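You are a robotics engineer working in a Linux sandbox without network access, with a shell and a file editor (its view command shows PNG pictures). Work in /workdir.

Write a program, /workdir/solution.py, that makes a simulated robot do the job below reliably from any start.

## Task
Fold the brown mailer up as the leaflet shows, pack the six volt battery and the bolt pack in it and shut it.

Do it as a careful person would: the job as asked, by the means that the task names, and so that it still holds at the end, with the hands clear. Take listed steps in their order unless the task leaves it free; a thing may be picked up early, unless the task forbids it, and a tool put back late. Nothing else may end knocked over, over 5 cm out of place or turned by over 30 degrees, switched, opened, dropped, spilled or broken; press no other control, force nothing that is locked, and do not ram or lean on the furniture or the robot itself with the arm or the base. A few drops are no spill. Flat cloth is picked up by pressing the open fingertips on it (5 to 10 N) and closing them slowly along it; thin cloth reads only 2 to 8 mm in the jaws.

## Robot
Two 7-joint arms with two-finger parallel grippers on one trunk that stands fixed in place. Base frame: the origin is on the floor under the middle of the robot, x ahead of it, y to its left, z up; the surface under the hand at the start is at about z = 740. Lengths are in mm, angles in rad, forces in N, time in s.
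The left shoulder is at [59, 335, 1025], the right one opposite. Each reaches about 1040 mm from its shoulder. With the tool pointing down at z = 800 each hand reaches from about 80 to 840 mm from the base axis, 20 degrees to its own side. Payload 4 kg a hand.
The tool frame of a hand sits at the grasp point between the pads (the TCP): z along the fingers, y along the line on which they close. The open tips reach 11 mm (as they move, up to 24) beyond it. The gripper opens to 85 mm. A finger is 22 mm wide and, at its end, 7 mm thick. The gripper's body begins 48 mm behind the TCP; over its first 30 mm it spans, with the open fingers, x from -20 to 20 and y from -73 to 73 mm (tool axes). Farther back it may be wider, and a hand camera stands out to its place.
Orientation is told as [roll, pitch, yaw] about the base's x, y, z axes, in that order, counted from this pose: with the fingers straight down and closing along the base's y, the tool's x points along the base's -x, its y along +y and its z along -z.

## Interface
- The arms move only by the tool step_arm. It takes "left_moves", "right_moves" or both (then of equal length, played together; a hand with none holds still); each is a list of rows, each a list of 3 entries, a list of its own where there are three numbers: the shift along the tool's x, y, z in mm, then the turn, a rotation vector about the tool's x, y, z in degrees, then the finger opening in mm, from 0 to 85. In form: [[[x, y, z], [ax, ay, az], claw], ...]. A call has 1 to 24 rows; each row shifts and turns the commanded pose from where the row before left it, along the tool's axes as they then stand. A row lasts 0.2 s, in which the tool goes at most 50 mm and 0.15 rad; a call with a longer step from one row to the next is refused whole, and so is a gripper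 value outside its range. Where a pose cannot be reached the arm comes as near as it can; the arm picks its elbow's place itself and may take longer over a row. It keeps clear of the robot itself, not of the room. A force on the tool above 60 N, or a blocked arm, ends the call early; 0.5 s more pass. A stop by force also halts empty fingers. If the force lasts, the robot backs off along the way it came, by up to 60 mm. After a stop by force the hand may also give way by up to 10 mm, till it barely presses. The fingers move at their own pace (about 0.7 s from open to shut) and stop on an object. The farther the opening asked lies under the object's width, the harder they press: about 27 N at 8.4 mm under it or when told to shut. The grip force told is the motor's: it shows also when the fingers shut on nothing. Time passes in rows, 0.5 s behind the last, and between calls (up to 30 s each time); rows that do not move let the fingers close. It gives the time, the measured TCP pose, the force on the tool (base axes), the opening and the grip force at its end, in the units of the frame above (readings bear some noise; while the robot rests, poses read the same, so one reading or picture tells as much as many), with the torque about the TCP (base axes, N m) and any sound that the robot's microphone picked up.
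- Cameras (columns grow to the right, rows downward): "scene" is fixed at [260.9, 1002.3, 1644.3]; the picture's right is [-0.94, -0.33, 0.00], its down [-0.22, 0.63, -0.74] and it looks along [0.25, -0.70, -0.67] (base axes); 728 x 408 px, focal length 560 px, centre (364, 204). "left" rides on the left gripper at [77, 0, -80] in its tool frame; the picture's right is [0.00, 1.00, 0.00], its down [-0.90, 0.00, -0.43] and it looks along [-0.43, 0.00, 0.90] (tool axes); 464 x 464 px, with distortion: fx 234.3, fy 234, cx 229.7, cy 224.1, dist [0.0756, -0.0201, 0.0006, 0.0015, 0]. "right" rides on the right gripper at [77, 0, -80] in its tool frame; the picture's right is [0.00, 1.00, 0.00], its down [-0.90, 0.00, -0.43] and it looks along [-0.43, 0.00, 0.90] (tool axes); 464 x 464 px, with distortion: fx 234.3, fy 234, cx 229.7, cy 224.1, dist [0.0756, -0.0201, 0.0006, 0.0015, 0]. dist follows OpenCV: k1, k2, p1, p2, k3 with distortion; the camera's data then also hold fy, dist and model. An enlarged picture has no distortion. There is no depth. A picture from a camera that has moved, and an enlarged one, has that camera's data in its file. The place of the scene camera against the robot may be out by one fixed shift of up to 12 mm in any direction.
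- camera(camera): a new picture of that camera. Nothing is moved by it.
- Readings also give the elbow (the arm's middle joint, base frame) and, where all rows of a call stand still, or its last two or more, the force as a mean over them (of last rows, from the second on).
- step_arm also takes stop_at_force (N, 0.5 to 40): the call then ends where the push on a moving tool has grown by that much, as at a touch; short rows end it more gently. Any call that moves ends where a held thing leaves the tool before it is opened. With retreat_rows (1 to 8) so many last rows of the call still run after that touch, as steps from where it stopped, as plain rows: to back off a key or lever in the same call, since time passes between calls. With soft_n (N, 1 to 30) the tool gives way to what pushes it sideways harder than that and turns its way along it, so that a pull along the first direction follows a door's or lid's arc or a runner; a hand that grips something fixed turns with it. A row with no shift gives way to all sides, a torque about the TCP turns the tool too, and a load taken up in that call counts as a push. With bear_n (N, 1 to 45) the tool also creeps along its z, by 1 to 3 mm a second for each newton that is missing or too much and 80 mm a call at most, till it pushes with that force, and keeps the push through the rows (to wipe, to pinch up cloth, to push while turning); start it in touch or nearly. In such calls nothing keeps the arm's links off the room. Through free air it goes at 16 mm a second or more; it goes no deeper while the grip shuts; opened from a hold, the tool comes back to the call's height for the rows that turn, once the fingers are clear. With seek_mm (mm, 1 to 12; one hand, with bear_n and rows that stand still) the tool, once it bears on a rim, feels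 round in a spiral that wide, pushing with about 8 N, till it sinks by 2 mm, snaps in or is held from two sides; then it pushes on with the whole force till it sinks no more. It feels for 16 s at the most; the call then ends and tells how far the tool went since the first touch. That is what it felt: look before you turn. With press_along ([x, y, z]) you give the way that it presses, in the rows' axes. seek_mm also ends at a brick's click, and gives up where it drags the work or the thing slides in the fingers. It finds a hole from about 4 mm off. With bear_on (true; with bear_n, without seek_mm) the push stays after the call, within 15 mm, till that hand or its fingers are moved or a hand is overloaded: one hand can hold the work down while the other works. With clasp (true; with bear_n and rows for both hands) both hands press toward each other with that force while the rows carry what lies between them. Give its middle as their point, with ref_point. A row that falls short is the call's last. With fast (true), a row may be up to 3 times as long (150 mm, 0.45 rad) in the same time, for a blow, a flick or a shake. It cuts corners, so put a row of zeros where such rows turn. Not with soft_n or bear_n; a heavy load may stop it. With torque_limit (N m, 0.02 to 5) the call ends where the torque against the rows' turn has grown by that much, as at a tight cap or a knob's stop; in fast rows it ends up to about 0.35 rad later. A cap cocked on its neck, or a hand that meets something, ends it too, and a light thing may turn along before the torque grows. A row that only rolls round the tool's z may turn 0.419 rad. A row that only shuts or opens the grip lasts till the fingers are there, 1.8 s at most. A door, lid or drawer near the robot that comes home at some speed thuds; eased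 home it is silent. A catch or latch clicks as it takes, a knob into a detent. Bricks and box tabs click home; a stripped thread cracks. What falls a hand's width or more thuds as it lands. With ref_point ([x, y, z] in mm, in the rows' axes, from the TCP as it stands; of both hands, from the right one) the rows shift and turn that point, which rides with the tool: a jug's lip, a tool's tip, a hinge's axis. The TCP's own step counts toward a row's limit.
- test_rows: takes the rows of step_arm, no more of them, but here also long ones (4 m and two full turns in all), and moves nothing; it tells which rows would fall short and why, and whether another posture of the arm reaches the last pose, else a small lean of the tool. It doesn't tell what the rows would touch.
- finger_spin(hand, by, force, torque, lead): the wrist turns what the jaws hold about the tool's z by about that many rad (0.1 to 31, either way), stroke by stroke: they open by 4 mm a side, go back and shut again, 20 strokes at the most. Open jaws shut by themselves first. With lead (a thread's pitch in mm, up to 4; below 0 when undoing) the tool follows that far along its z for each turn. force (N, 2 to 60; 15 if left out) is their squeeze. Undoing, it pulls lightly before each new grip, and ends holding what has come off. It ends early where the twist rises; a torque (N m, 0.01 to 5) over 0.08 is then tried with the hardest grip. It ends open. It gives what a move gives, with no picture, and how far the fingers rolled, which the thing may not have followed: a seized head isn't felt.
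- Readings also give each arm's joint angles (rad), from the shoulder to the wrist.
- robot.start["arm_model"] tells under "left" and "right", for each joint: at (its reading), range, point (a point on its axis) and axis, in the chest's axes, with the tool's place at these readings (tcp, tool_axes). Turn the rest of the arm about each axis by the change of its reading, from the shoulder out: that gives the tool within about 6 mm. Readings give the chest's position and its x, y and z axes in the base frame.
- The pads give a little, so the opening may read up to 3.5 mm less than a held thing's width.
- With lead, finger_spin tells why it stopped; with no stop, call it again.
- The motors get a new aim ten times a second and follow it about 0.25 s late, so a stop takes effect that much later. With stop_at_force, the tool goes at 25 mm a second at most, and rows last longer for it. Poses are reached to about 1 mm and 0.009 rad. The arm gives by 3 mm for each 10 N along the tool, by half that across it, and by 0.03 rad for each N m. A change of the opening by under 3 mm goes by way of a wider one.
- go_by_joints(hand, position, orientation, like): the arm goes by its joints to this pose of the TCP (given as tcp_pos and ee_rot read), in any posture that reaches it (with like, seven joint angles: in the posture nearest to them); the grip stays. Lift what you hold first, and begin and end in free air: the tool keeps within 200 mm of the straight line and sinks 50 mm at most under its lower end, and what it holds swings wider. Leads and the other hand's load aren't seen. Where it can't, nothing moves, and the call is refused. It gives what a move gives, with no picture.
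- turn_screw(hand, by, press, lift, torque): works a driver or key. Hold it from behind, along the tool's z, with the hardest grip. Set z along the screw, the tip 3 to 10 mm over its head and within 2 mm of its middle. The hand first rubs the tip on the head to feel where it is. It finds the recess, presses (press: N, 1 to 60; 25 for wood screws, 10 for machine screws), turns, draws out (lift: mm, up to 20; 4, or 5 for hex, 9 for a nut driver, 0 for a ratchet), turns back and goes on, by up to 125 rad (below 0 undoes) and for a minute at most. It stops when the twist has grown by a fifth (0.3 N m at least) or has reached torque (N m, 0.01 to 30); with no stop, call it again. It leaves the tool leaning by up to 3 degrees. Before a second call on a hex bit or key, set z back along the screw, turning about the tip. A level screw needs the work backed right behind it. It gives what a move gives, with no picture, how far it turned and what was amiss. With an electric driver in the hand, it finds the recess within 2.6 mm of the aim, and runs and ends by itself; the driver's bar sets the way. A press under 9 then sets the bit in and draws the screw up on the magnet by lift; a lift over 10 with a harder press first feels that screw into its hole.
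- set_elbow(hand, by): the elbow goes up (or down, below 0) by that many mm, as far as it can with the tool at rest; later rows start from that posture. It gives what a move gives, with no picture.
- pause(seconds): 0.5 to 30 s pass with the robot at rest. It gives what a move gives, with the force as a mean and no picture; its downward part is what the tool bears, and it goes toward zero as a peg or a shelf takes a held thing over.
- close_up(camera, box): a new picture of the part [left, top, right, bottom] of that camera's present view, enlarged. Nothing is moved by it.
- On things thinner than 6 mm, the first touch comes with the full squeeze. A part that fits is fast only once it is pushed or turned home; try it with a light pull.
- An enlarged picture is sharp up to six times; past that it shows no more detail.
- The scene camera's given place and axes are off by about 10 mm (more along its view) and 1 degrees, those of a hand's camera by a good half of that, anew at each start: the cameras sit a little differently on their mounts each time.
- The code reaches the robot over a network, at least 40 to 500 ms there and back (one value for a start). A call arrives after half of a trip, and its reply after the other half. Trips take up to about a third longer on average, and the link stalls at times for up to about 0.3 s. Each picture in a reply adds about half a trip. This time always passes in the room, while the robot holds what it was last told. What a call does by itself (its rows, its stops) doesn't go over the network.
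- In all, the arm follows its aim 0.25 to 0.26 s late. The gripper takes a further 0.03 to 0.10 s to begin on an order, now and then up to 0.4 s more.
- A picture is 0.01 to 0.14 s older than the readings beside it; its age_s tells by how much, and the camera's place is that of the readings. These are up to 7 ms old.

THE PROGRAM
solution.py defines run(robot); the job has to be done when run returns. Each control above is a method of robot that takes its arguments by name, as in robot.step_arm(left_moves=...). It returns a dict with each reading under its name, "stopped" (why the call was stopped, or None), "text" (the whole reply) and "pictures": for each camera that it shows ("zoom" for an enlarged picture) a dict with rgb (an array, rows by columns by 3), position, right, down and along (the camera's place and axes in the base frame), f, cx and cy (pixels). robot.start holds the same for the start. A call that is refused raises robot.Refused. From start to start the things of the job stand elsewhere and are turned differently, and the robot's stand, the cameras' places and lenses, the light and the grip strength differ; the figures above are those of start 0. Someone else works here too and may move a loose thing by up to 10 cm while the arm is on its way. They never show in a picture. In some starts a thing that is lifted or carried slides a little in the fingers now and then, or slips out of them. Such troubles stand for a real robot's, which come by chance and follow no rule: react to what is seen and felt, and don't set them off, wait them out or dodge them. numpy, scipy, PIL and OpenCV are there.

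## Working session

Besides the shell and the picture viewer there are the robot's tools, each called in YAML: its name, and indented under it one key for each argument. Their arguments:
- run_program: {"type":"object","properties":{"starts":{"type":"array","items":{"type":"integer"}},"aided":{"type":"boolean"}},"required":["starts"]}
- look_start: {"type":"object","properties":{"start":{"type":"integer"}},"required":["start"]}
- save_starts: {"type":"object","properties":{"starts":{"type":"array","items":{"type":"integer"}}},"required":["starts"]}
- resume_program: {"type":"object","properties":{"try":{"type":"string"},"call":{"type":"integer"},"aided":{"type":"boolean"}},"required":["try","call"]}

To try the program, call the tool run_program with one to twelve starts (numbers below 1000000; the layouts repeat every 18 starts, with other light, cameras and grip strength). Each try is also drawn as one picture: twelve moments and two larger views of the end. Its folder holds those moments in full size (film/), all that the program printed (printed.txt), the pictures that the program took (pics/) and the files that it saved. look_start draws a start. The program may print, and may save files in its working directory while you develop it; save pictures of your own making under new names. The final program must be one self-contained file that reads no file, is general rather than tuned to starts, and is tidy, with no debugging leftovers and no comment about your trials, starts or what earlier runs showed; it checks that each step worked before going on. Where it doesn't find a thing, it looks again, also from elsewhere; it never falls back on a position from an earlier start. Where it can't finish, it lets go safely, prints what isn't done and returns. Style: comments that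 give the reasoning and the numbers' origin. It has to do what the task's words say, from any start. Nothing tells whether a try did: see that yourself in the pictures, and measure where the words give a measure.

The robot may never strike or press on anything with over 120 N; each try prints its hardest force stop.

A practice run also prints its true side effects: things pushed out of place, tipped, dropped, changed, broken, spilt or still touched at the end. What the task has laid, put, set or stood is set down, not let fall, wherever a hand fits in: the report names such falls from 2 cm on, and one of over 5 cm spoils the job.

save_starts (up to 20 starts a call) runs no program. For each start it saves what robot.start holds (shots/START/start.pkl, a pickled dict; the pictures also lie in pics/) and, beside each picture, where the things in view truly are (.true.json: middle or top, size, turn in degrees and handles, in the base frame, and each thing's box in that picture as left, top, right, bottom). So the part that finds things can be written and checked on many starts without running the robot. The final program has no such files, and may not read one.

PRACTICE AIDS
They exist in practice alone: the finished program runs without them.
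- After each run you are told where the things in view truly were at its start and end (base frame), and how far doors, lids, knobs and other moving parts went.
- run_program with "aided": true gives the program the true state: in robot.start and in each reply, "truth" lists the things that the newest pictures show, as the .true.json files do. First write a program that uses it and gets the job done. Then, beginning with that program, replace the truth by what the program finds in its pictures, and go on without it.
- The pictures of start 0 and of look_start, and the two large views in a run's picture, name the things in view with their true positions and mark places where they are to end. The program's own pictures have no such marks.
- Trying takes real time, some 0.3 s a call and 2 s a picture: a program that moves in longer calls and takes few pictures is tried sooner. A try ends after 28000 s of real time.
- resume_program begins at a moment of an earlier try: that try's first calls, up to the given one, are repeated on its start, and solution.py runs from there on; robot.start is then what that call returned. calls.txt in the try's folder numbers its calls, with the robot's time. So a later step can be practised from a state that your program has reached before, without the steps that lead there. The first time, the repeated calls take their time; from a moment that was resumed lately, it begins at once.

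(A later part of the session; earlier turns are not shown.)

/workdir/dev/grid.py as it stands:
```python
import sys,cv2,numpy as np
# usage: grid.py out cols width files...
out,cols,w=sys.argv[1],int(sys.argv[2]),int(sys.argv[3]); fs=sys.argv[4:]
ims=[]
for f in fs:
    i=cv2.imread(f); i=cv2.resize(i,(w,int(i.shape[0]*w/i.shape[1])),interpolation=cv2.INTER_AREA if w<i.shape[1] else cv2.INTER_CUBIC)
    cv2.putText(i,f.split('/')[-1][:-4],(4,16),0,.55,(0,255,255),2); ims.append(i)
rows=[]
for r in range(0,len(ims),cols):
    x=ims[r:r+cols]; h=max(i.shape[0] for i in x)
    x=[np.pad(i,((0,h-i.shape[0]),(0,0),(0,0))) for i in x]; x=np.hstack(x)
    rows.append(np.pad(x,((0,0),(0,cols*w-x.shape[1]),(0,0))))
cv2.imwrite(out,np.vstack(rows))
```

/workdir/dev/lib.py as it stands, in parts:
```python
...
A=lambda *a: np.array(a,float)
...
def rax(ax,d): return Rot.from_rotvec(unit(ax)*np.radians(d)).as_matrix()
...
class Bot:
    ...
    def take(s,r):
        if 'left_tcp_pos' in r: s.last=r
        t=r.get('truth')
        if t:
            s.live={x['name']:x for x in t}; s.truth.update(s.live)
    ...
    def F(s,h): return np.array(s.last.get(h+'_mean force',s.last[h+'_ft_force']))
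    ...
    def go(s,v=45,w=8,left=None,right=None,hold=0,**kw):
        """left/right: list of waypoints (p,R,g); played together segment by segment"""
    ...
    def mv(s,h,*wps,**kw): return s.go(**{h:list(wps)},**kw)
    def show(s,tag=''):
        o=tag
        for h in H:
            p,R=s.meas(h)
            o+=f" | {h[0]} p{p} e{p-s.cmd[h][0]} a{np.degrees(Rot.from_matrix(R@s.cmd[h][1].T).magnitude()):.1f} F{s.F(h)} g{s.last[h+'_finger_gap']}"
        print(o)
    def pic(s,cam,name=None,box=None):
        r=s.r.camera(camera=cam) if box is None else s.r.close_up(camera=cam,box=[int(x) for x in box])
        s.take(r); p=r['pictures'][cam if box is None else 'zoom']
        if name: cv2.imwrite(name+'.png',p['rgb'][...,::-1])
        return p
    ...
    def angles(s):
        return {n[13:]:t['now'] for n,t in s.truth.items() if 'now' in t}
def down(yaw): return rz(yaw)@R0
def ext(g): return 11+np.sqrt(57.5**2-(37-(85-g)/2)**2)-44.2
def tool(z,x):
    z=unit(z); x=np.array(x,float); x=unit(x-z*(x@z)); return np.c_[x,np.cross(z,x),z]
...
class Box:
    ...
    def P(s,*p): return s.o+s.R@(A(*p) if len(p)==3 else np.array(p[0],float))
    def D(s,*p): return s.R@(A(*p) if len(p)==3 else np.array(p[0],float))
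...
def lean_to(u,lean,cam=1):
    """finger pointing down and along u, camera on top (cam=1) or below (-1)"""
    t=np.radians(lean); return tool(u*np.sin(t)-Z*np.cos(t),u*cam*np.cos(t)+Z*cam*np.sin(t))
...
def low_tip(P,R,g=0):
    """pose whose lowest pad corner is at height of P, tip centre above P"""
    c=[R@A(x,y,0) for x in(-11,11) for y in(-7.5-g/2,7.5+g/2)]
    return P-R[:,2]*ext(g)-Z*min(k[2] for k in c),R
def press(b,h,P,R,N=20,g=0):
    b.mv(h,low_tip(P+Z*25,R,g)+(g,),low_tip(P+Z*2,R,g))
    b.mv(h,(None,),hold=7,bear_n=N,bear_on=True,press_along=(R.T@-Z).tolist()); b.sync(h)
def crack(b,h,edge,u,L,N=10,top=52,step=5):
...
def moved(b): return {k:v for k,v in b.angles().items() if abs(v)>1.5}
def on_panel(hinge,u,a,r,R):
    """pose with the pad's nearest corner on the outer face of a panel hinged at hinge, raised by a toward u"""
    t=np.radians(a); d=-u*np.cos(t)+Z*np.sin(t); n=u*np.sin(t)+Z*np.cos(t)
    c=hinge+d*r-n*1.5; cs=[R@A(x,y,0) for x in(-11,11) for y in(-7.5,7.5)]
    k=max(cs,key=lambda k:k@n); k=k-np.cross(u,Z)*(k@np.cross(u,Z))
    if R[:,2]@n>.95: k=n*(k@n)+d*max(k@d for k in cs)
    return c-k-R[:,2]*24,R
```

```bash
cd /workdir; ls; ls dev runs tmp | head -100; cat dev/lib.py; cat dev/mk.sh
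```

```text
__pycache__
dev
pics
runs
shots
solution.py
start0
tmp
dev:
e1.py
e2.py
e3.py
e4.py
grid.py
lib.py
mk.sh
mos.py
rect.py

runs:
002_start2
003_start6
004_start6
005_start6
006_start6
007_start6
008_start6
009_start14
010_start14
011_start14
012_start14
013_start14
013_start6

tmp:
a.png
rect.png
sc0.png
sc1.png
sc2.png
import numpy as np, cv2, pickle
from scipy.spatial.transform import Rotation as Rot
np.set_printoptions(precision=1,suppress=True,linewidth=200)
R0=np.diag([-1.,1.,-1.])
A=lambda *a: np.array(a,float)
def rx(d): return Rot.from_euler('x',d,degrees=True).as_matrix()
def ry(d): return Rot.from_euler('y',d,degrees=True).as_matrix()
def rz(d): return Rot.from_euler('z',d,degrees=True).as_matrix()
def unit(v): v=np.array(v,float); return v/np.linalg.norm(v)
def rax(ax,d): return Rot.from_rotvec(unit(ax)*np.radians(d)).as_matrix()
H=('left','right')
class Bot:
    def __init__(s,robot):
        s.r=robot; s.last=robot.start; s.cmd={}; s.truth={}; s.n=0
        s.take(robot.start)
        for h in H:
            s.sync(h); s.cmd[h][2]=min(85,max(0,s.last[h+'_finger_gap']))
    def take(s,r):
        if 'left_tcp_pos' in r: s.last=r
        t=r.get('truth')
        if t:
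            s.live={x['name']:x for x in t}; s.truth.update(s.live)
    def meas(s,h):
        return np.array(s.last[h+'_tcp_pos'],float), Rot.from_euler('xyz',s.last[h+'_ee_rot']).as_matrix()@R0
    def sync(s,h):
        p,R=s.meas(h); g=s.cmd[h][2] if h in s.cmd else 85
        s.cmd[h]=[p,R,g]
    def F(s,h): return np.array(s.last.get(h+'_mean force',s.last[h+'_ft_force']))
    def play(s,paths,**kw):
        n=max(len(v) for v in paths.values())
        for i in range(0,n,24):
            args={}
            for h,v in paths.items():
                rows=[]
                for k in range(i,min(n,i+24)):
                    p,R,g=v[min(k,len(v)-1)]
                    p0,Rc,_=s.cmd[h]
                    rows.append([(Rc.T@(p-p0)).tolist(),Rot.from_matrix(Rc.T@R).as_rotvec(degrees=True).tolist(),float(g)])
                    s.cmd[h]=[np.array(p,float),R,g]
                args[h+'_moves']=rows
            r=s.r.step_arm(**args,**kw); s.take(r); s.n+=1
            if r['stopped']:
                print('STOP',r['stopped'][:90])
                for h in paths: s.sync(h)
                return r
        return r
    def steps(s,a,b,v=45,w=8):
        d=np.linalg.norm(b[0]-a[0]); an=np.degrees(Rot.from_matrix(a[1].T@b[1]).magnitude())
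        return max(1,int(np.ceil(d/v)),int(np.ceil(an/w)))
    def interp(s,a,b,n):
        rv=Rot.from_matrix(a[1].T@b[1]).as_rotvec()
        return [(a[0]+(b[0]-a[0])*k/n, a[1]@Rot.from_rotvec(rv*k/n).as_matrix(), b[2]) for k in range(1,n+1)]
    def fill(s,a,b):
        b=list(b)+[None]*(3-len(b))
        return [np.array(a[0] if b[0] is None else b[0],float), a[1] if b[1] is None else b[1], a[2] if b[2] is None else b[2]]
    def go(s,v=45,w=8,left=None,right=None,hold=0,**kw):
        """left/right: list of waypoints (p,R,g); played together segment by segment"""
        W={h:x for h,x in (('left',left),('right',right)) if x is not None}
        cur={h:s.cmd[h] for h in W}; paths={h:[] for h in W}
        for k in range(max(len(x) for x in W.values())):
            nx={h:s.fill(cur[h],W[h][k]) if k<len(W[h]) else cur[h] for h in W}
            n=max(s.steps(cur[h],nx[h],v,w) for h in W)
            for h in W: paths[h]+=s.interp(cur[h],nx[h],n)
            cur=nx
        for h in W: paths[h]+=[paths[h][-1]]*hold
        return s.play(paths,**kw)
    def mv(s,h,*wps,**kw): return s.go(**{h:list(wps)},**kw)
    def show(s,tag=''):
        o=tag
        for h in H:
            p,R=s.meas(h)
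            o+=f" | {h[0]} p{p} e{p-s.cmd[h][0]} a{np.degrees(Rot.from_matrix(R@s.cmd[h][1].T).magnitude()):.1f} F{s.F(h)} g{s.last[h+'_finger_gap']}"
        print(o)
    def pic(s,cam,name=None,box=None):
        r=s.r.camera(camera=cam) if box is None else s.r.close_up(camera=cam,box=[int(x) for x in box])
        s.take(r); p=r['pictures'][cam if box is None else 'zoom']
        if name: cv2.imwrite(name+'.png',p['rgb'][...,::-1])
        return p
    def zoom(s,P,half,name=None,cam='scene'):
        c=(s.r.start['pictures'].get('scene') or getattr(s,'scene',None)) if cam=='scene' else s.pic(cam)
        if c is None: c=s.scene=s.pic('scene')
        d=np.array(P)-c['position']; z=d@c['along']; u=c['cx']+c['f']*d@c['right']/z; v=c['cy']+c['f']*d@c['down']/z; k=half*c['f']/z
        Hh,Ww=c['rgb'].shape[:2]
        return s.pic(cam,name,[max(0,u-k),max(0,v-k*.6),min(Ww,u+k),min(Hh,v+k*.6)])
    def angles(s):
        return {n[13:]:t['now'] for n,t in s.truth.items() if 'now' in t}
def down(yaw): return rz(yaw)@R0
def ext(g): return 11+np.sqrt(57.5**2-(37-(85-g)/2)**2)-44.2
def tool(z,x):
    z=unit(z); x=np.array(x,float); x=unit(x-z*(x@z)); return np.c_[x,np.cross(z,x),z]
PIV={'left outer wall':(-93.3,0),'right outer wall':(93.3,0),'back wall':(0,54),'front wall':(0,-54)}
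FLAT={'left inner wall':(-201.6,0),'right inner wall':(201.6,0),'lid':(0,174.4),'tuck flap':(0,257.2),'left back ear':(-113.8,86.5),'right back ear':(113.8,86.5),'left front ear':(-113.8,-86.8),'right front ear':(113.8,-86.8),'left lid wing':(-107,174.2),'right lid wing':(107,174.2)}
class Box:
    def __init__(s,b):
        T=b.live; m=T.get('brown mailer'); src=[];dst=[];ax=[]
        if m: src.append((0,0)); dst.append(m['centre'][:2])
        for n,p in PIV.items():
            t=T.get('brown mailer '+n)
            if t: src.append(p); dst.append(t['pivot'][:2]); d=unit(p); ax.append(np.arctan2(t['axis'][1],t['axis'][0])-np.arctan2(-d[0],d[1]))
        for n,p in FLAT.items():
            t=T.get('brown mailer '+n)
            if t and t['centre'][2]<743.5 and abs(t['now'])<2: src.append(p); dst.append(t['centre'][:2])
        src=np.array(src,float);dst=np.array(dst,float); a=src-src.mean(0); c=dst-dst.mean(0)
        z=((c[:,0]+1j*c[:,1])*(a[:,0]-1j*a[:,1])).sum()+sum(np.exp(1j*x) for x in ax)*100**2
        if m: z+=np.exp(1j*np.radians(m['yaw']))*55**2
        s.yaw=np.degrees(np.angle(z)); s.R=rz(s.yaw); o=dst.mean(0)-s.R[:2,:2]@src.mean(0); s.o=A(o[0],o[1],740)
    def P(s,*p): return s.o+s.R@(A(*p) if len(p)==3 else np.array(p[0],float))
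    def D(s,*p): return s.R@(A(*p) if len(p)==3 else np.array(p[0],float))
    def __repr__(s): return f"M({s.o[0]:.1f},{s.o[1]:.1f},{s.yaw:.1f})"
def ang(b,*names):
    a=b.angles(); return ' '.join(f"{n}={a.get(n)}" for n in (names or a))
Z=A(0,0,1)
def lean_to(u,lean,cam=1):
    """finger pointing down and along u, camera on top (cam=1) or below (-1)"""
    t=np.radians(lean); return tool(u*np.sin(t)-Z*np.cos(t),u*cam*np.cos(t)+Z*cam*np.sin(t))
def at_tip(P,R,loc=(0,0,24)): return P-R@A(*loc),R
def low_tip(P,R,g=0):
    """pose whose lowest pad corner is at height of P, tip centre above P"""
    c=[R@A(x,y,0) for x in(-11,11) for y in(-7.5-g/2,7.5+g/2)]
    return P-R[:,2]*ext(g)-Z*min(k[2] for k in c),R
def press(b,h,P,R,N=20,g=0):
    b.mv(h,low_tip(P+Z*25,R,g)+(g,),low_tip(P+Z*2,R,g))
    b.mv(h,(None,),hold=7,bear_n=N,bear_on=True,press_along=(R.T@-Z).tolist()); b.sync(h)
def crack(b,h,edge,u,L,N=10,top=52,step=5):
    R=lean_to(u,0)
    b.mv(h,at_tip(edge-u*5+Z*30,R,(11,0,24)),at_tip(edge-u*5+Z*3,R,(11,0,24)))
    b.mv(h,(b.cmd[h][0]-Z*8,),v=4,stop_at_force=2)
    p=b.cmd[h][0]-Z*.6
    path=[(p,R,0),(p+u*3,R,0),(p+u*6,R,0)]+[(p+u*6,R,0)]*5
    for a in [2,5]+list(np.arange(5+step,top+.1,step)):
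        t=np.radians(a); path.append((p+u*6+u*L*(1-np.cos(t))+Z*L*np.sin(t),R,0))
    b.play({h:path},bear_n=N,press_along=(R.T@u).tolist())
    print('crack',N,'F',b.F(h),'e %.1f'%((b.meas(h)[0]-b.cmd[h][0])@u),moved(b))
    b.sync(h); p=b.cmd[h][0]; b.mv(h,(p-u*10+Z*3,),(p-u*45+Z*3,)); print('   rest',moved(b),Box(b))
def moved(b): return {k:v for k,v in b.angles().items() if abs(v)>1.5}
def on_panel(hinge,u,a,r,R):
    """pose with the pad's nearest corner on the outer face of a panel hinged at hinge, raised by a toward u"""
    t=np.radians(a); d=-u*np.cos(t)+Z*np.sin(t); n=u*np.sin(t)+Z*np.cos(t)
    c=hinge+d*r-n*1.5; cs=[R@A(x,y,0) for x in(-11,11) for y in(-7.5,7.5)]
    k=max(cs,key=lambda k:k@n); k=k-np.cross(u,Z)*(k@np.cross(u,Z))
    if R[:,2]@n>.95: k=n*(k@n)+d*max(k@d for k in cs)
    return c-k-R[:,2]*24,R
#!/bin/bash
cd /workdir; cat dev/lib.py "$@" > solution.py; python3 -m py_compile solution.py
```

```bash
cd /workdir; cat dev/e4.py; python3 -c "
import json
d=json.load(open('shots/14/pics/000_scene.true.json'))
for t in d['things']: print(t)
"; nproc; free -g
```

```text
def run(robot):
    b=Bot(robot); M=Box(b); print(M)
    def look():
        for c in ('scene',): b.pic(c)
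    if abs(M.yaw)>150:
        u=M.D(0,1,0); Rr=lean_to(-u,30)
        b.go(left=[(A(400,250,950),down(90),0),(A(400,250,900),lean_to(u,0),0)],right=[(A(450,-200,950),Rr,0)])
        press(b,'right',M.P(0,30,3),Rr,30)
        for N in (10,10,13,13):
            crack(b,'left',Box(b).P(20,-122,0),u,68,N)
            if b.angles()['front wall']>15: break
        M=Box(b); hg=M.P(20,-54,1.5); R=lean_to(u,35)
        b.mv('left',on_panel(hg,u,16,85,R),*[on_panel(hg,u,a,57,R) for a in range(16,111,8)])
        for a in range(115,151,5):
            b.mv('left',on_panel(hg,u,a,57,R),hold=3); t=np.radians(a); print(a,'T %.1f'%(-b.F('left')@(u*np.sin(t)+Z*np.cos(t))),b.F('left'),moved(b))
            if a==135: b.zoom(M.P(90,-50,10),60,'c135')
        b.zoom(M.P(90,-50,10),60,'c150')
        b.mv('left',*[on_panel(hg,u,a,57,R) for a in range(140,50,-8)]); print(moved(b))
        # back chain
        b.mv('left',(b.cmd['left'][0]+Z*120,)); b.mv('right',(b.cmd['right'][0]+Z*100,))
        b.mv('right',(M.P(0,295,120),lean_to(-u,0)))
        R=lean_to(u,25); b.mv('left',at_tip(M.P(0,50,120),R)); press(b,'left',M.P(0,50,3),R,25); look()
        for N in (10,10,13):
            crack(b,'right',Box(b).P(0,288,0),-u,61,N)
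            if b.angles()['tuck flap']>15: break
        b.zoom(M.P(0,200,10),150,'tuck')
    else:
        u=M.D(1,0,0); Rr=lean_to(-u,30)
        b.go(left=[(A(400,250,950),down(90),0),(A(400,250,900),lean_to(u,0),0)],right=[(A(450,-200,950),Rr,0)])
        press(b,'right',M.P(-50,0,3),Rr,25); look()
        for N in (8,8,11,11):
            crack(b,'left',Box(b).P(-234.3,0,0),u,70,N)
            if b.angles()['left inner wall']+b.angles()['left wall top']>15: break
        b.zoom(M.P(-180,0,10),100,'side')
        # pictures of the right hand from the left one
        b.go(left=[(A(420,200,950),)],right=[(A(450,-100,900),down(-90))])
        b.go(left=[(A(450,130,930),lean_to(A(0,-1,0),115))],right=[(None,down(0))]); b.pic('left','hand0')
        b.mv('right',(None,down(-90))); b.pic('left','hand1')
{'name': 'brown mailer', 'centre': [422.0, 74.0, 741.0], 'size': [186.0, 108.0, 3.0], 'yaw': -173.0, 'tilt': 0, 'foot_top_z': [740.0, 743.0], 'box': [282, 226, 364, 268]}
{'name': 'six volt battery', 'centre': [314.0, 368.0, 752.0], 'size': [97.0, 50.0, 24.0], 'yaw': 53.0, 'tilt': 0, 'foot_top_z': [740.0, 764.0], 'box': [345, 332, 397, 391]}
{'name': 'brown mailer inside', 'top': [422.0, 70.0, 743.0], 'size': [142.0, 81.0], 'yaw': -173.0}
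{'name': 'bolt pack', 'centre': [382.0, -329.0, 749.0], 'size': [66.0, 40.0, 18.0], 'yaw': -57.0, 'tilt': 0, 'foot_top_z': [740.0, 758.0], 'box': [332, 139, 354, 157]}
{'name': 'brown mailer left lid wing', 'centre': [549.0, -86.0, 741.0], 'handles': [[576.0, -93.0, 741.0]], 'moves': 'turns', 'axis': [0.12, -0.99, 0.0], 'pivot': [524.0, -88.0, 741.0], 'now': 0.0, 'shut_open': [90.0, 0.0], 'box': [266, 190, 287, 214]}
{'name': 'brown mailer left front ear', 'centre': [525.0, 174.0, 741.0], 'handles': [[543.0, 172.0, 741.0]], 'moves': 'turns', 'axis': [0.12, -0.99, 0.0], 'pivot': [500.0, 173.0, 741.0], 'now': -0.0, 'shut_open': [90.0, 0.0], 'box': [259, 268, 283, 292]}
{'name': 'brown mailer lid', 'centre': [443.0, -99.0, 741.0], 'moves': 'turns', 'axis': [-0.99, -0.12, 0.0], 'pivot': [436.0, -47.0, 741.0], 'now': -0.0, 'shut_open': [90.0, 0.0], 'box': [287, 183, 351, 214]}
{'name': 'brown mailer tuck flap', 'centre': [452.0, -181.0, 741.0], 'handles': [[455.0, -204.0, 741.0]], 'moves': 'turns', 'axis': [-0.99, -0.12, 0.0], 'pivot': [449.0, -151.0, 741.0], 'now': -0.0, 'shut_open': [90.0, 0.0], 'box': [289, 171, 345, 188]}
{'name': 'brown mailer front wall', 'centre': [411.0, 161.0, 741.0], 'moves': 'turns', 'axis': [0.99, 0.12, 0.0], 'pivot': [415.0, 128.0, 741.0], 'now': 0.0, 'shut_open': [90.0, 0.0], 'box': [282, 259, 367, 292]}
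{'name': 'brown mailer left back ear', 'centre': [545.0, 2.0, 741.0], 'handles': [[563.0, 8.0, 741.0]], 'moves': 'turns', 'axis': [0.12, -0.99, 0.0], 'pivot': [522.0, -3.0, 741.0], 'now': 0.0, 'shut_open': [90.0, 0.0], 'box': [267, 215, 284, 234]}
{'name': 'brown mailer back wall', 'centre': [432.0, -13.0, 741.0], 'moves': 'turns', 'axis': [-0.99, -0.12, 0.0], 'pivot': [428.0, 21.0, 741.0], 'now': -0.0, 'shut_open': [90.0, 0.0], 'box': [283, 208, 357, 233]}
{'name': 'brown mailer left outer wall', 'centre': [548.0, 89.0, 741.0], 'moves': 'turns', 'axis': [0.12, -0.99, 0.0], 'pivot': [514.0, 85.0, 741.0], 'now': -0.0, 'shut_open': [90.0, 0.0], 'box': [250, 233, 282, 271]}
{'name': 'brown mailer left wall top', 'centre': [585.0, 94.0, 741.0], 'moves': 'turns', 'axis': [0.12, -0.99, 0.0], 'pivot': [582.0, 93.0, 741.0], 'now': 0.0, 'shut_open': [90.0, 0.0], 'box': [247, 236, 253, 270]}
{'name': 'brown mailer right lid wing', 'centre': [336.0, -112.0, 741.0], 'handles': [[312.0, -125.0, 741.0]], 'moves': 'turns', 'axis': [-0.12, 0.99, 0.0], 'pivot': [361.0, -107.0, 741.0], 'now': 0.0, 'shut_open': [90.0, 0.0], 'box': [347, 185, 371, 208]}
{'name': 'brown mailer left inner wall', 'centre': [622.0, 98.0, 741.0], 'handles': [[648.0, 101.0, 741.0]], 'moves': 'turns', 'axis': [0.12, -0.99, 0.0], 'pivot': [589.0, 94.0, 741.0], 'now': 0.0, 'shut_open': [90.0, 0.0], 'box': [216, 237, 251, 272]}
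{'name': 'brown mailer right front ear', 'centre': [298.0, 147.0, 741.0], 'handles': [[281.0, 141.0, 741.0]], 'moves': 'turns', 'axis': [-0.12, 0.99, 0.0], 'pivot': [322.0, 152.0, 741.0], 'now': -0.0, 'shut_open': [90.0, 0.0], 'box': [363, 259, 388, 283]}
2
               total        used        free      shared  buff/cache   available
Mem:               3           0           3           0           0           3
Swap:              0           0           0
```

```bash
cd /workdir; ls start0/pics pics runs/013_start14 shots/14/pics; cat runs/013_start14/printed.txt | head -60
```

```text
pics:

runs/013_start14:
c135.png
c150.png
calls.txt
film.png
printed.txt
solution.py
tuck.png

shots/14/pics:
000_left.json
000_left.png
000_left.true.json
000_right.json
000_right.png
000_right.true.json
000_scene.json
000_scene.png
000_scene.true.json

start0/pics:
000_left.json
000_left.png
000_right.json
000_right.png
000_scene.json
000_scene.png
M(421.7,74.2,-173.2)
STOP stopped in row 2 (left hand): the force on the tool changed by as much as was asked; the c
crack 10 F [0.1 0.5 0.2] e 10.3 {'front wall': 5.2}
   rest {'front wall': 5.2} M(421.8,74.4,-173.1)
STOP stopped in row 2 (left hand): the force on the tool changed by as much as was asked; the c
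crack 10 F [ 1.1  3.1 -0.3] e 2.5 {'front wall': 52.5}
   rest {'front wall': 22.1} M(422.1,74.3,-173.1)
115 T 2.5 [ 0.   2.9 -0.2] {'front wall': 116.3}
120 T 2.4 [0.9 1.9 1.9] {'front wall': 121.1}
125 T 2.7 [-0.3  2.7  1. ] {'front wall': 126.2}
130 T 1.9 [-0.7  2.1  0.3] {'front wall': 130.6}
135 T 3.2 [0.9 3.4 1.3] {'front wall': 134.7}
140 T 6.1 [-0.2  4.   4.7] {'left front ear': -6.8, 'front wall': 138.4, 'right front ear': -6.8}
145 T 8.3 [-0.2  2.6  8.3] {'left front ear': -14.9, 'front wall': 142.3, 'right front ear': -14.9}
150 T 11.4 [-1.4  4.5 10.6] {'left front ear': -22.2, 'front wall': 144.9, 'right front ear': -22.2}
{'left front ear': -7.2, 'front wall': 83.2, 'right front ear': -7.2}
STOP stopped in row 2 (right hand): the force on the tool changed by as much as was asked; the 
crack 10 F [  1.4 -15.1   3.2] e -15.1 {'left front ear': -7.2, 'lid': 10.5, 'tuck flap': 9.6, 'front wall': 83.2, 'right front ear': -7.2}
   rest {'left front ear': -7.2, 'front wall': 83.2, 'right front ear': -7.2} M(422.6,74.5,-173.1)
STOP stopped in row 2 (right hand): the force on the tool changed by as much as was asked; the 
crack 10 F [-1.4  0.  -0.2] e 67.1 {'left front ear': -7.2, 'front wall': 83.1, 'right front ear': -7.2}
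   rest {'left front ear': -7.2, 'front wall': 83.1, 'right front ear': -7.2} M(422.6,74.5,-173.0)
STOP stopped in row 2 (right hand): the force on the tool changed by as much as was asked; the 
crack 13 F [  1.6 -15.6   3.4] e -13.9 {'left front ear': -7.2, 'lid': 11.2, 'tuck flap': 14.4, 'front wall': 83.1, 'right front ear': -7.2}
   rest {'left front ear': -7.2, 'front wall': 83.1, 'right front ear': -7.2} M(422.8,75.0,-173.0)
```

View /workdir/start0/pics/000_scene.png

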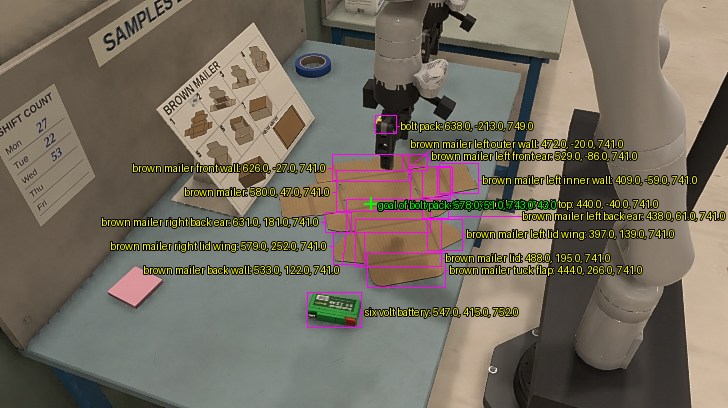

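```bash
cd /workdir; cat > dev/s1.py <<'EOF'
X=A(1,0,0); Y=A(0,1,0)
def W(M,p,R,g=None): return (M.P(p),M.R@R,g)
def tipat(P,R,g=0): return A(*P)-R[:,2]*ext(g),R,g
def turned(pose,c,ax,d,shift=(0,0,0)):
    Q=rax(ax,d); return (c+Q@(pose[0]-c)+A(*shift),Q@pose[1],pose[2])
def front(b):
    M=Box(b); u=M.D(0,1,0); Rr=lean_to(-u,30)
    b.go(left=[(A(400,250,950),down(90),0),(A(400,250,900),lean_to(u,0),0)],right=[(A(450,-200,950),Rr,0)])
    press(b,'right',M.P(0,30,3),Rr,30)
    for N in (10,10,13,13,10,10):
        crack(b,'left',Box(b).P(20,-122,0),u,68,N)
        if b.angles()['front wall']>15: break
    M=Box(b); hg=M.P(20,-54,1.5); R=lean_to(u,35)
    b.mv('left',on_panel(hg,u,16,85,R),*[on_panel(hg,u,a,57,R) for a in list(range(16,145,8))+[149,153]])
    print(b.F('left'),moved(b)); b.take(b.r.pause(seconds=6)); print(b.F('left'),moved(b))
    b.mv('left',*[on_panel(hg,u,a,57,R) for a in range(140,60,-10)]); print(moved(b))
    b.go(left=[(b.cmd['left'][0]+Z*90,)],right=[(b.cmd['right'][0]+Z*60,)])
def back(b):
    M=Box(b); u=M.D(0,1,0); print(M)
    Rp=tool(-Z,-M.D(1,0,0))
    Rf=lean_to(-u,75)
    b.go(left=[tipat(M.P(0,-57,110),Rp,45)],right=[tipat(M.P(0,320,110),Rf)])
    b.go(left=[tipat(M.P(0,-57,33),Rp,45)],right=[tipat(M.P(0,320,55),Rf)])
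    b.mv('left',(None,None,0)); b.show('pinch'); print(Box(b),moved(b))
    g0=tuple(b.cmd['left']); c=M.P(0,-57,0)
    b.mv('left',*[turned(g0,c,M.D(1,0,0),a,(0,0,1)) for a in (4,11,18,24)],hold=2); b.pic('scene','rock'); b.show('rock'); print(moved(b),b.live.get('brown mailer tuck flap'),b.live.get('brown mailer'))
    b.mv('right',tipat(M.P(0,215,55),Rf),tipat(M.P(0,215,70),Rf))
    b.mv('left',(None,None,45)); p,R,g=b.cmd['left']
    Rh=tool(-Z*np.cos(.21)+u*np.sin(.21),-u)
    b.mv('left',(p-R[:,2]*70,),tipat(M.P(0,-40,110),Rh,0)); b.pic('scene','rest'); print(moved(b),b.live.get('brown mailer'))
    b.mv('left',low_tip(M.P(0,-22,25),Rh)); press(b,'left',M.P(0,-20,3),Rh,30); b.pic('scene','pressed');b.show('pressed'); print(Box(b),moved(b))
    M=Box(b); hg=M.P(0,54,1.5)
    for a,r,e in [(35,170,15),(50,160,15),(65,130,15),(80,90,15),(90,57,20),(105,57,25),(120,57,25),(130,57,25),(140,57,25),(147,57,25),(153,57,25)]:
        b.mv('right',on_panel(hg,-u,a,r,lean_to(-u,90-e))); print(a,b.F('right'),b.F('left'),moved(b),Box(b))
    b.pic('scene','over'); b.take(b.r.pause(seconds=6)); print(moved(b))
    b.mv('right',*[on_panel(hg,-u,a,57,lean_to(-u,70)) for a in range(140,79,-10)]); p=b.cmd['right'][0]
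    b.mv('right',(p+u*150,)); print(moved(b)); b.mv('left',(b.cmd['left'][0]+Z*110,)); b.pic('scene','backdone'); print(moved(b),Box(b))
EOF
cat > dev/r.py <<'EOF'
def run(robot):
    b=Bot(robot); front(b); print('CALL',b.n); back(b)
EOF
dev/mk.sh dev/s1.py dev/r.py
```

```text
(no output)
```

run_program:
  starts: [14]
  aided: true

```text
start 14: the program ran to its end; ended at 83 s after 45 calls; force stops 0; side effects: none; picture: runs/014_start14/film.png
truly, at the start (base frame, mm): brown mailer middle [422.0, 74.0, 741.0], turned -173.0 degrees; six volt battery middle [314.0, 368.0, 752.0], turned 53.0 degrees; brown mailer inside top [422.0, 70.0, 743.0], turned -173.0 degrees; bolt pack middle [382.0, -329.0, 749.0], turned -57.0 degrees; brown mailer left lid wing middle [549.0, -86.0, 741.0], turned to 0.0 degrees (shut 90.0, open 0.0); brown mailer left front ear middle [525.0, 174.0, 741.0], turned to -0.0 degrees (shut 90.0, open 0.0); brown mailer lid middle [443.0, -99.0, 741.0], turned to -0.0 degrees (shut 90.0, open 0.0); brown mailer tuck flap middle [452.0, -181.0, 741.0], turned to -0.0 degrees (shut 90.0, open 0.0); brown mailer front wall middle [411.0, 161.0, 741.0], turned to 0.0 degrees (shut 90.0, open 0.0); brown mailer left back ear middle [545.0, 2.0, 741.0], turned to 0.0 degrees (shut 90.0, open 0.0); brown mailer back wall middle [432.0, -13.0, 741.0], turned to -0.0 degrees (shut 90.0, open 0.0); brown mailer left outer wall middle [548.0, 89.0, 741.0], turned to -0.0 degrees (shut 90.0, open 0.0); brown mailer left wall top middle [585.0, 94.0, 741.0], turned to 0.0 degrees (shut 90.0, open 0.0); brown mailer right lid wing middle [336.0, -112.0, 741.0], turned to 0.0 degrees (shut 90.0, open 0.0); brown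 mailer left inner wall middle [622.0, 98.0, 741.0], turned to 0.0 degrees (shut 90.0, open 0.0); brown mailer right front ear middle [298.0, 147.0, 741.0], turned to -0.0 degrees (shut 90.0, open 0.0)
truly, at the end (base frame, mm): brown mailer middle [422.0, 76.0, 742.0], turned -173.0 degrees; six volt battery middle [314.0, 368.0, 752.0], turned 53.0 degrees; brown mailer inside top [423.0, 72.0, 743.0], turned -173.0 degrees; bolt pack middle [382.0, -329.0, 749.0], turned -57.0 degrees; brown mailer tuck flap middle [453.0, -180.0, 742.0], turned to -0.0 degrees (shut 90.0, open 0.0); brown mailer lid middle [443.0, -97.0, 742.0], turned to 0.0 degrees (shut 90.0, open 0.0); brown mailer front wall middle [414.0, 142.0, 773.0], turned to 68.0 degrees (shut 90.0, open 0.0); brown mailer left lid wing middle [549.0, -84.0, 742.0], turned to 0.1 degrees (shut 90.0, open 0.0); brown mailer right lid wing middle [336.0, -110.0, 742.0], turned to 0.0 degrees (shut 90.0, open 0.0); brown mailer right front ear middle [301.0, 132.0, 770.0], turned to -10.3 degrees (shut 90.0, open 0.0); brown mailer left front ear middle [526.0, 159.0, 770.0], turned to -10.3 degrees (shut 90.0, open 0.0); brown mailer back wall middle [433.0, -12.0, 742.0], turned to -0.0 degrees (shut 90.0, open 0.0); brown mailer right outer wall middle [295.0, 61.0, 742.0], turned to 0.0 degrees (shut 90.0, open 0.0); brown mailer left outer wall middle [549.0, 91.0, 742.0], turned to 0.0 degrees (shut 90.0, open 0.0); brown mailer left back ear middle [545.0, 3.0, 742.0], turned to 0.1 degrees (shut 90.0, open 0.0); brown mailer right back ear middle [319.0, -24.0, 742.0], turned to 0.0 degrees (shut 90.0, open 0.0)
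truly, parts that move: brown mailer left lid wing turns from 90 (shut) to 0 (open) degrees: 0 at the start, 0 to 0.1 on the way, 0.1 at the end; brown mailer left front ear turns from 90 (shut) to 0 (open) degrees: -0 at the start, -24.4 to -0 on the way, -10.3 at the end; brown mailer lid turns from 90 (shut) to 0 (open) degrees: -0 at the start, -0.1 to 0.1 on the way, 0 at the end; brown mailer tuck flap turns from 90 (shut) to 0 (open) degrees: -0 at the start, -0 to -0 on the way, -0 at the end; brown mailer front wall turns from 90 (shut) to 0 (open) degrees: 0 at the start, 0 to 145.4 on the way, 68 at the end; brown mailer left back ear turns from 90 (shut) to 0 (open) degrees: 0 at the start, 0 to 0.1 on the way, 0.1 at the end; brown mailer back wall turns from 90 (shut) to 0 (open) degrees: -0 at the start, -0 to 0.3 on the way, -0 at the end; brown mailer left outer wall turns from 90 (shut) to 0 (open) degrees: -0 at the start, -0 to 0.1 on the way, 0 at the end
: -10.4} {'name': 'brown mailer tuck flap', 'centre': [452.0, -179.0, 742.0], 'handles': [[455.0, -201.0, 742.0]], 'moves': 'turns', 'axis': [-0.99, -0.12, 0.0], 'pivot': [449.0, -149.0, 742.0], 'now': -0.0, 'shut_open': [90.0, 0.0]} {'name': 'brown mailer', 'centre': [421.0, 76.0, 745.0], 'size': [186.0, 108.0, 3.0], 'yaw': -173.0, 'tilt': 1, 'foot_top_z': [743.0, 747.0]}
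{'left front ear': -10.4, 'front wall': 67.9, 'right front ear': -10.4} {'name': 'brown mailer', 'centre': [422.0, 76.0, 742.0], 'size': [186.0, 108.0, 3.0], 'yaw': -173.0, 'tilt': 0, 'foot_top_z': [740.0, 743.0]}
pressed | l p[419.5  97.8 767.9] e[0. 0. 0.] a0.0 F[-5.   2.9 23.9] g0.0 | r p[ 449.5 -163.7  804.5] e[ -1.6  -1.5 -11.7] a0.5 F[ 0.1  0.  -0. ] g0.0
M(421.6,76.2,-173.1) {'left front ear': -10.4, 'front wall': 68.0, 'right front ear': -10.4}
35 [0.4 0.7 0.3] [-6.4  4.2 30. ] {'left front ear': -10.4, 'front wall': 68.0, 'right front ear': -10.4} M(421.6,76.1,-173.1)
50 [-0.5 -0.4 -0.8] [-5.5  3.6 29.7] {'left front ear': -10.4, 'front wall': 68.0, 'right front ear': -10.4} M(421.6,76.1,-173.1)
65 [-0.6  0.1 -0.9] [-5.6  4.  28.7] {'left front ear': -10.4, 'front wall': 68.0, 'right front ear': -10.4} M(421.6,76.1,-173.1)
80 [-0.9  0.  -0.3] [-5.5  3.2 30.1] {'left front ear': -10.4, 'front wall': 68.0, 'right front ear': -10.4} M(421.6,76.1,-173.1)
90 [-0.4 -0.2  1.3] [-5.   2.9 28.7] {'left front ear': -10.4, 'front wall': 68.0, 'right front ear': -10.4} M(421.6,76.1,-173.1)
105 [0.2 0.  0.3] [-5.8  3.3 29.1] {'left front ear': -10.4, 'front wall': 68.0, 'right front ear': -10.4} M(421.6,76.1,-173.1)
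120 [ 0.7 -0.3 -0.8] [-5.5  3.3 29.1] {'left front ear': -10.4, 'front wall': 68.0, 'right front ear': -10.4} M(421.6,76.0,-173.1)
130 [-1.1  0.4  0.1] [-5.7  3.4 28.6] {'left front ear': -10.4, 'front wall': 68.0, 'right front ear': -10.4} M(421.6,76.0,-173.1)
140 [ 1.   0.8 -0.3] [-6.1  3.4 29.3] {'left front ear': -10.4, 'front wall': 68.0, 'right front ear': -10.4} M(421.6,76.0,-173.0)
147 [-0.2  0.8  0.8] [-5.7  3.5 28.8] {'left front ear': -10.4, 'front wall': 68.0, 'right front ear': -10.4} M(421.6,76.0,-173.0)
153 [-0.3  0.7 -1. ] [-6.2  2.5 29.6] {'left front ear': -10.4, 'front wall': 68.0, 'right front ear': -10.4} M(421.6,76.0,-173.0)
{'left front ear': -10.3, 'front wall': 68.0, 'right front ear': -10.3}
{'left front ear': -10.3, 'front wall': 68.0, 'right front ear': -10.3}
{'left front ear': -10.3, 'front wall': 68.0, 'right front ear': -10.3} M(421.9,75.7,-173.1)
```

```bash
cd /workdir; head -16 runs/014_start14/printed.txt | cut -c1-400; python3 dev/grid.py tmp/a.png 2 1400 runs/014_start14/{rock,rest,pressed,over}.png; cat runs/014_start14/calls.txt | cut -c1-100
```

```text
STOP stopped in row 2 (left hand): the force on the tool changed by as much as was asked; the c
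crack 10 F [ 1.   0.2 -0.2] e 6.2 {'front wall': 6.9}
   rest {'front wall': 6.9} M(421.7,74.3,-173.1)
STOP stopped in row 2 (left hand): the force on the tool changed by as much as was asked; the c
crack 10 F [-0.8  2.8 -1.4] e 3.6 {'front wall': 54.7}
   rest {'front wall': 23.3} M(422.1,74.3,-173.1)
[-1.2  6.6 10.7] {'left front ear': -19.3, 'front wall': 144.3, 'right front ear': -19.3}
[-0.9  5.2  9.4] {'left front ear': -24.4, 'front wall': 145.4, 'right front ear': -24.4}
{'left front ear': -10.4, 'front wall': 85.2, 'right front ear': -10.4}
CALL 14
M(422.4,74.3,-173.1)
pinch | l p[417.2 130.9 793.3] e[ 1.6  0.  -1.4] a0.4 F[ 0.2 -0.   0.2] g3.0 | r p[ 461.1 -264.8  788.5] e[ -2.6   1.6 -12.7] a0.5 F[ 0.1 -0.1  0.1] g0.0
M(421.8,76.5,-173.1) {'left front ear': -10.4, 'front wall': 89.6, 'right front ear': -10.4}
rock | l p[414.4 151.7 793.2] e[ 1.5 -1.3  2.2] a0.4 F[-0.2 -0.2  0.2] g3.0 | r p[ 461.1 -264.7  788.4] e[ -2.6   1.7 -12.8] a0.5 F[-0.   0.  -0.2] g0.0
{'left front ear': -10.4, 'front wall': 64.9, 'right front ear': -10.4} {'name': 'brown mailer tuck flap', 'centre': [452.0, -179.0, 742.0], 'handles': [[455.0, -201.0, 742.0]], 'moves': 'turns', 'axis': [-0.99, -0.12, 0.0], 'pivot': [449.0, -149.0, 742.0], 'now': -0.0, 'shut_open': [90.0, 0.0]} {'name': 'brown mailer', 'centre': [421.0, 76.0, 745.0], 'size': [186.0, 108.0, 3.0], 'yaw': -173.0, 't
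{'left front ear': -10.4, 'front wall': 67.9, 'right front ear': -10.4} {'name': 'brown mailer', 'centre': [422.0, 76.0, 742.0], 'size': [186.0, 108.0, 3.0], 'yaw': -173.0, 'tilt': 0, 'foot_top_z': [740.0, 743.0]}
1 3.4 s step_arm
2 5.6 s step_arm
3 7.8 s step_arm
4 9.3 s step_arm
5 10.5 s step_arm
6 14.9 s step_arm
7 16.7 s step_arm
8 17.7 s step_arm
9 18.9 s step_arm
10 23.3 s step_arm
11 24.4 s step_arm
12 29.8 s step_arm
13 36.4 s pause
14 38.6 s step_arm
15 39.7 s step_arm
16 43.5 s step_arm
17 45.2 s step_arm
18 46.7 s step_arm
19 48.5 s step_arm
20 48.7 s camera
21 50.2 s step_arm
22 51.4 s step_arm
23 54.8 s step_arm
24 54.9 s camera
25 56.0 s step_arm
26 57.0 s step_arm
27 59.3 s step_arm
28 59.4 s camera
29 61.0 s step_arm
30 61.9 s step_arm
31 62.9 s step_arm
32 63.9 s step_arm
33 64.8 s step_arm
34 65.7 s step_arm
35 66.5 s step_arm
36 67.3 s step_arm
37 68.3 s step_arm
38 69.2 s step_arm
39 70.0 s step_arm
40 70.1 s camera
41 76.8 s pause
42 79.0 s step_arm
43 81.2 s step_arm
44 82.5 s step_arm
45 82.7 s camera
```

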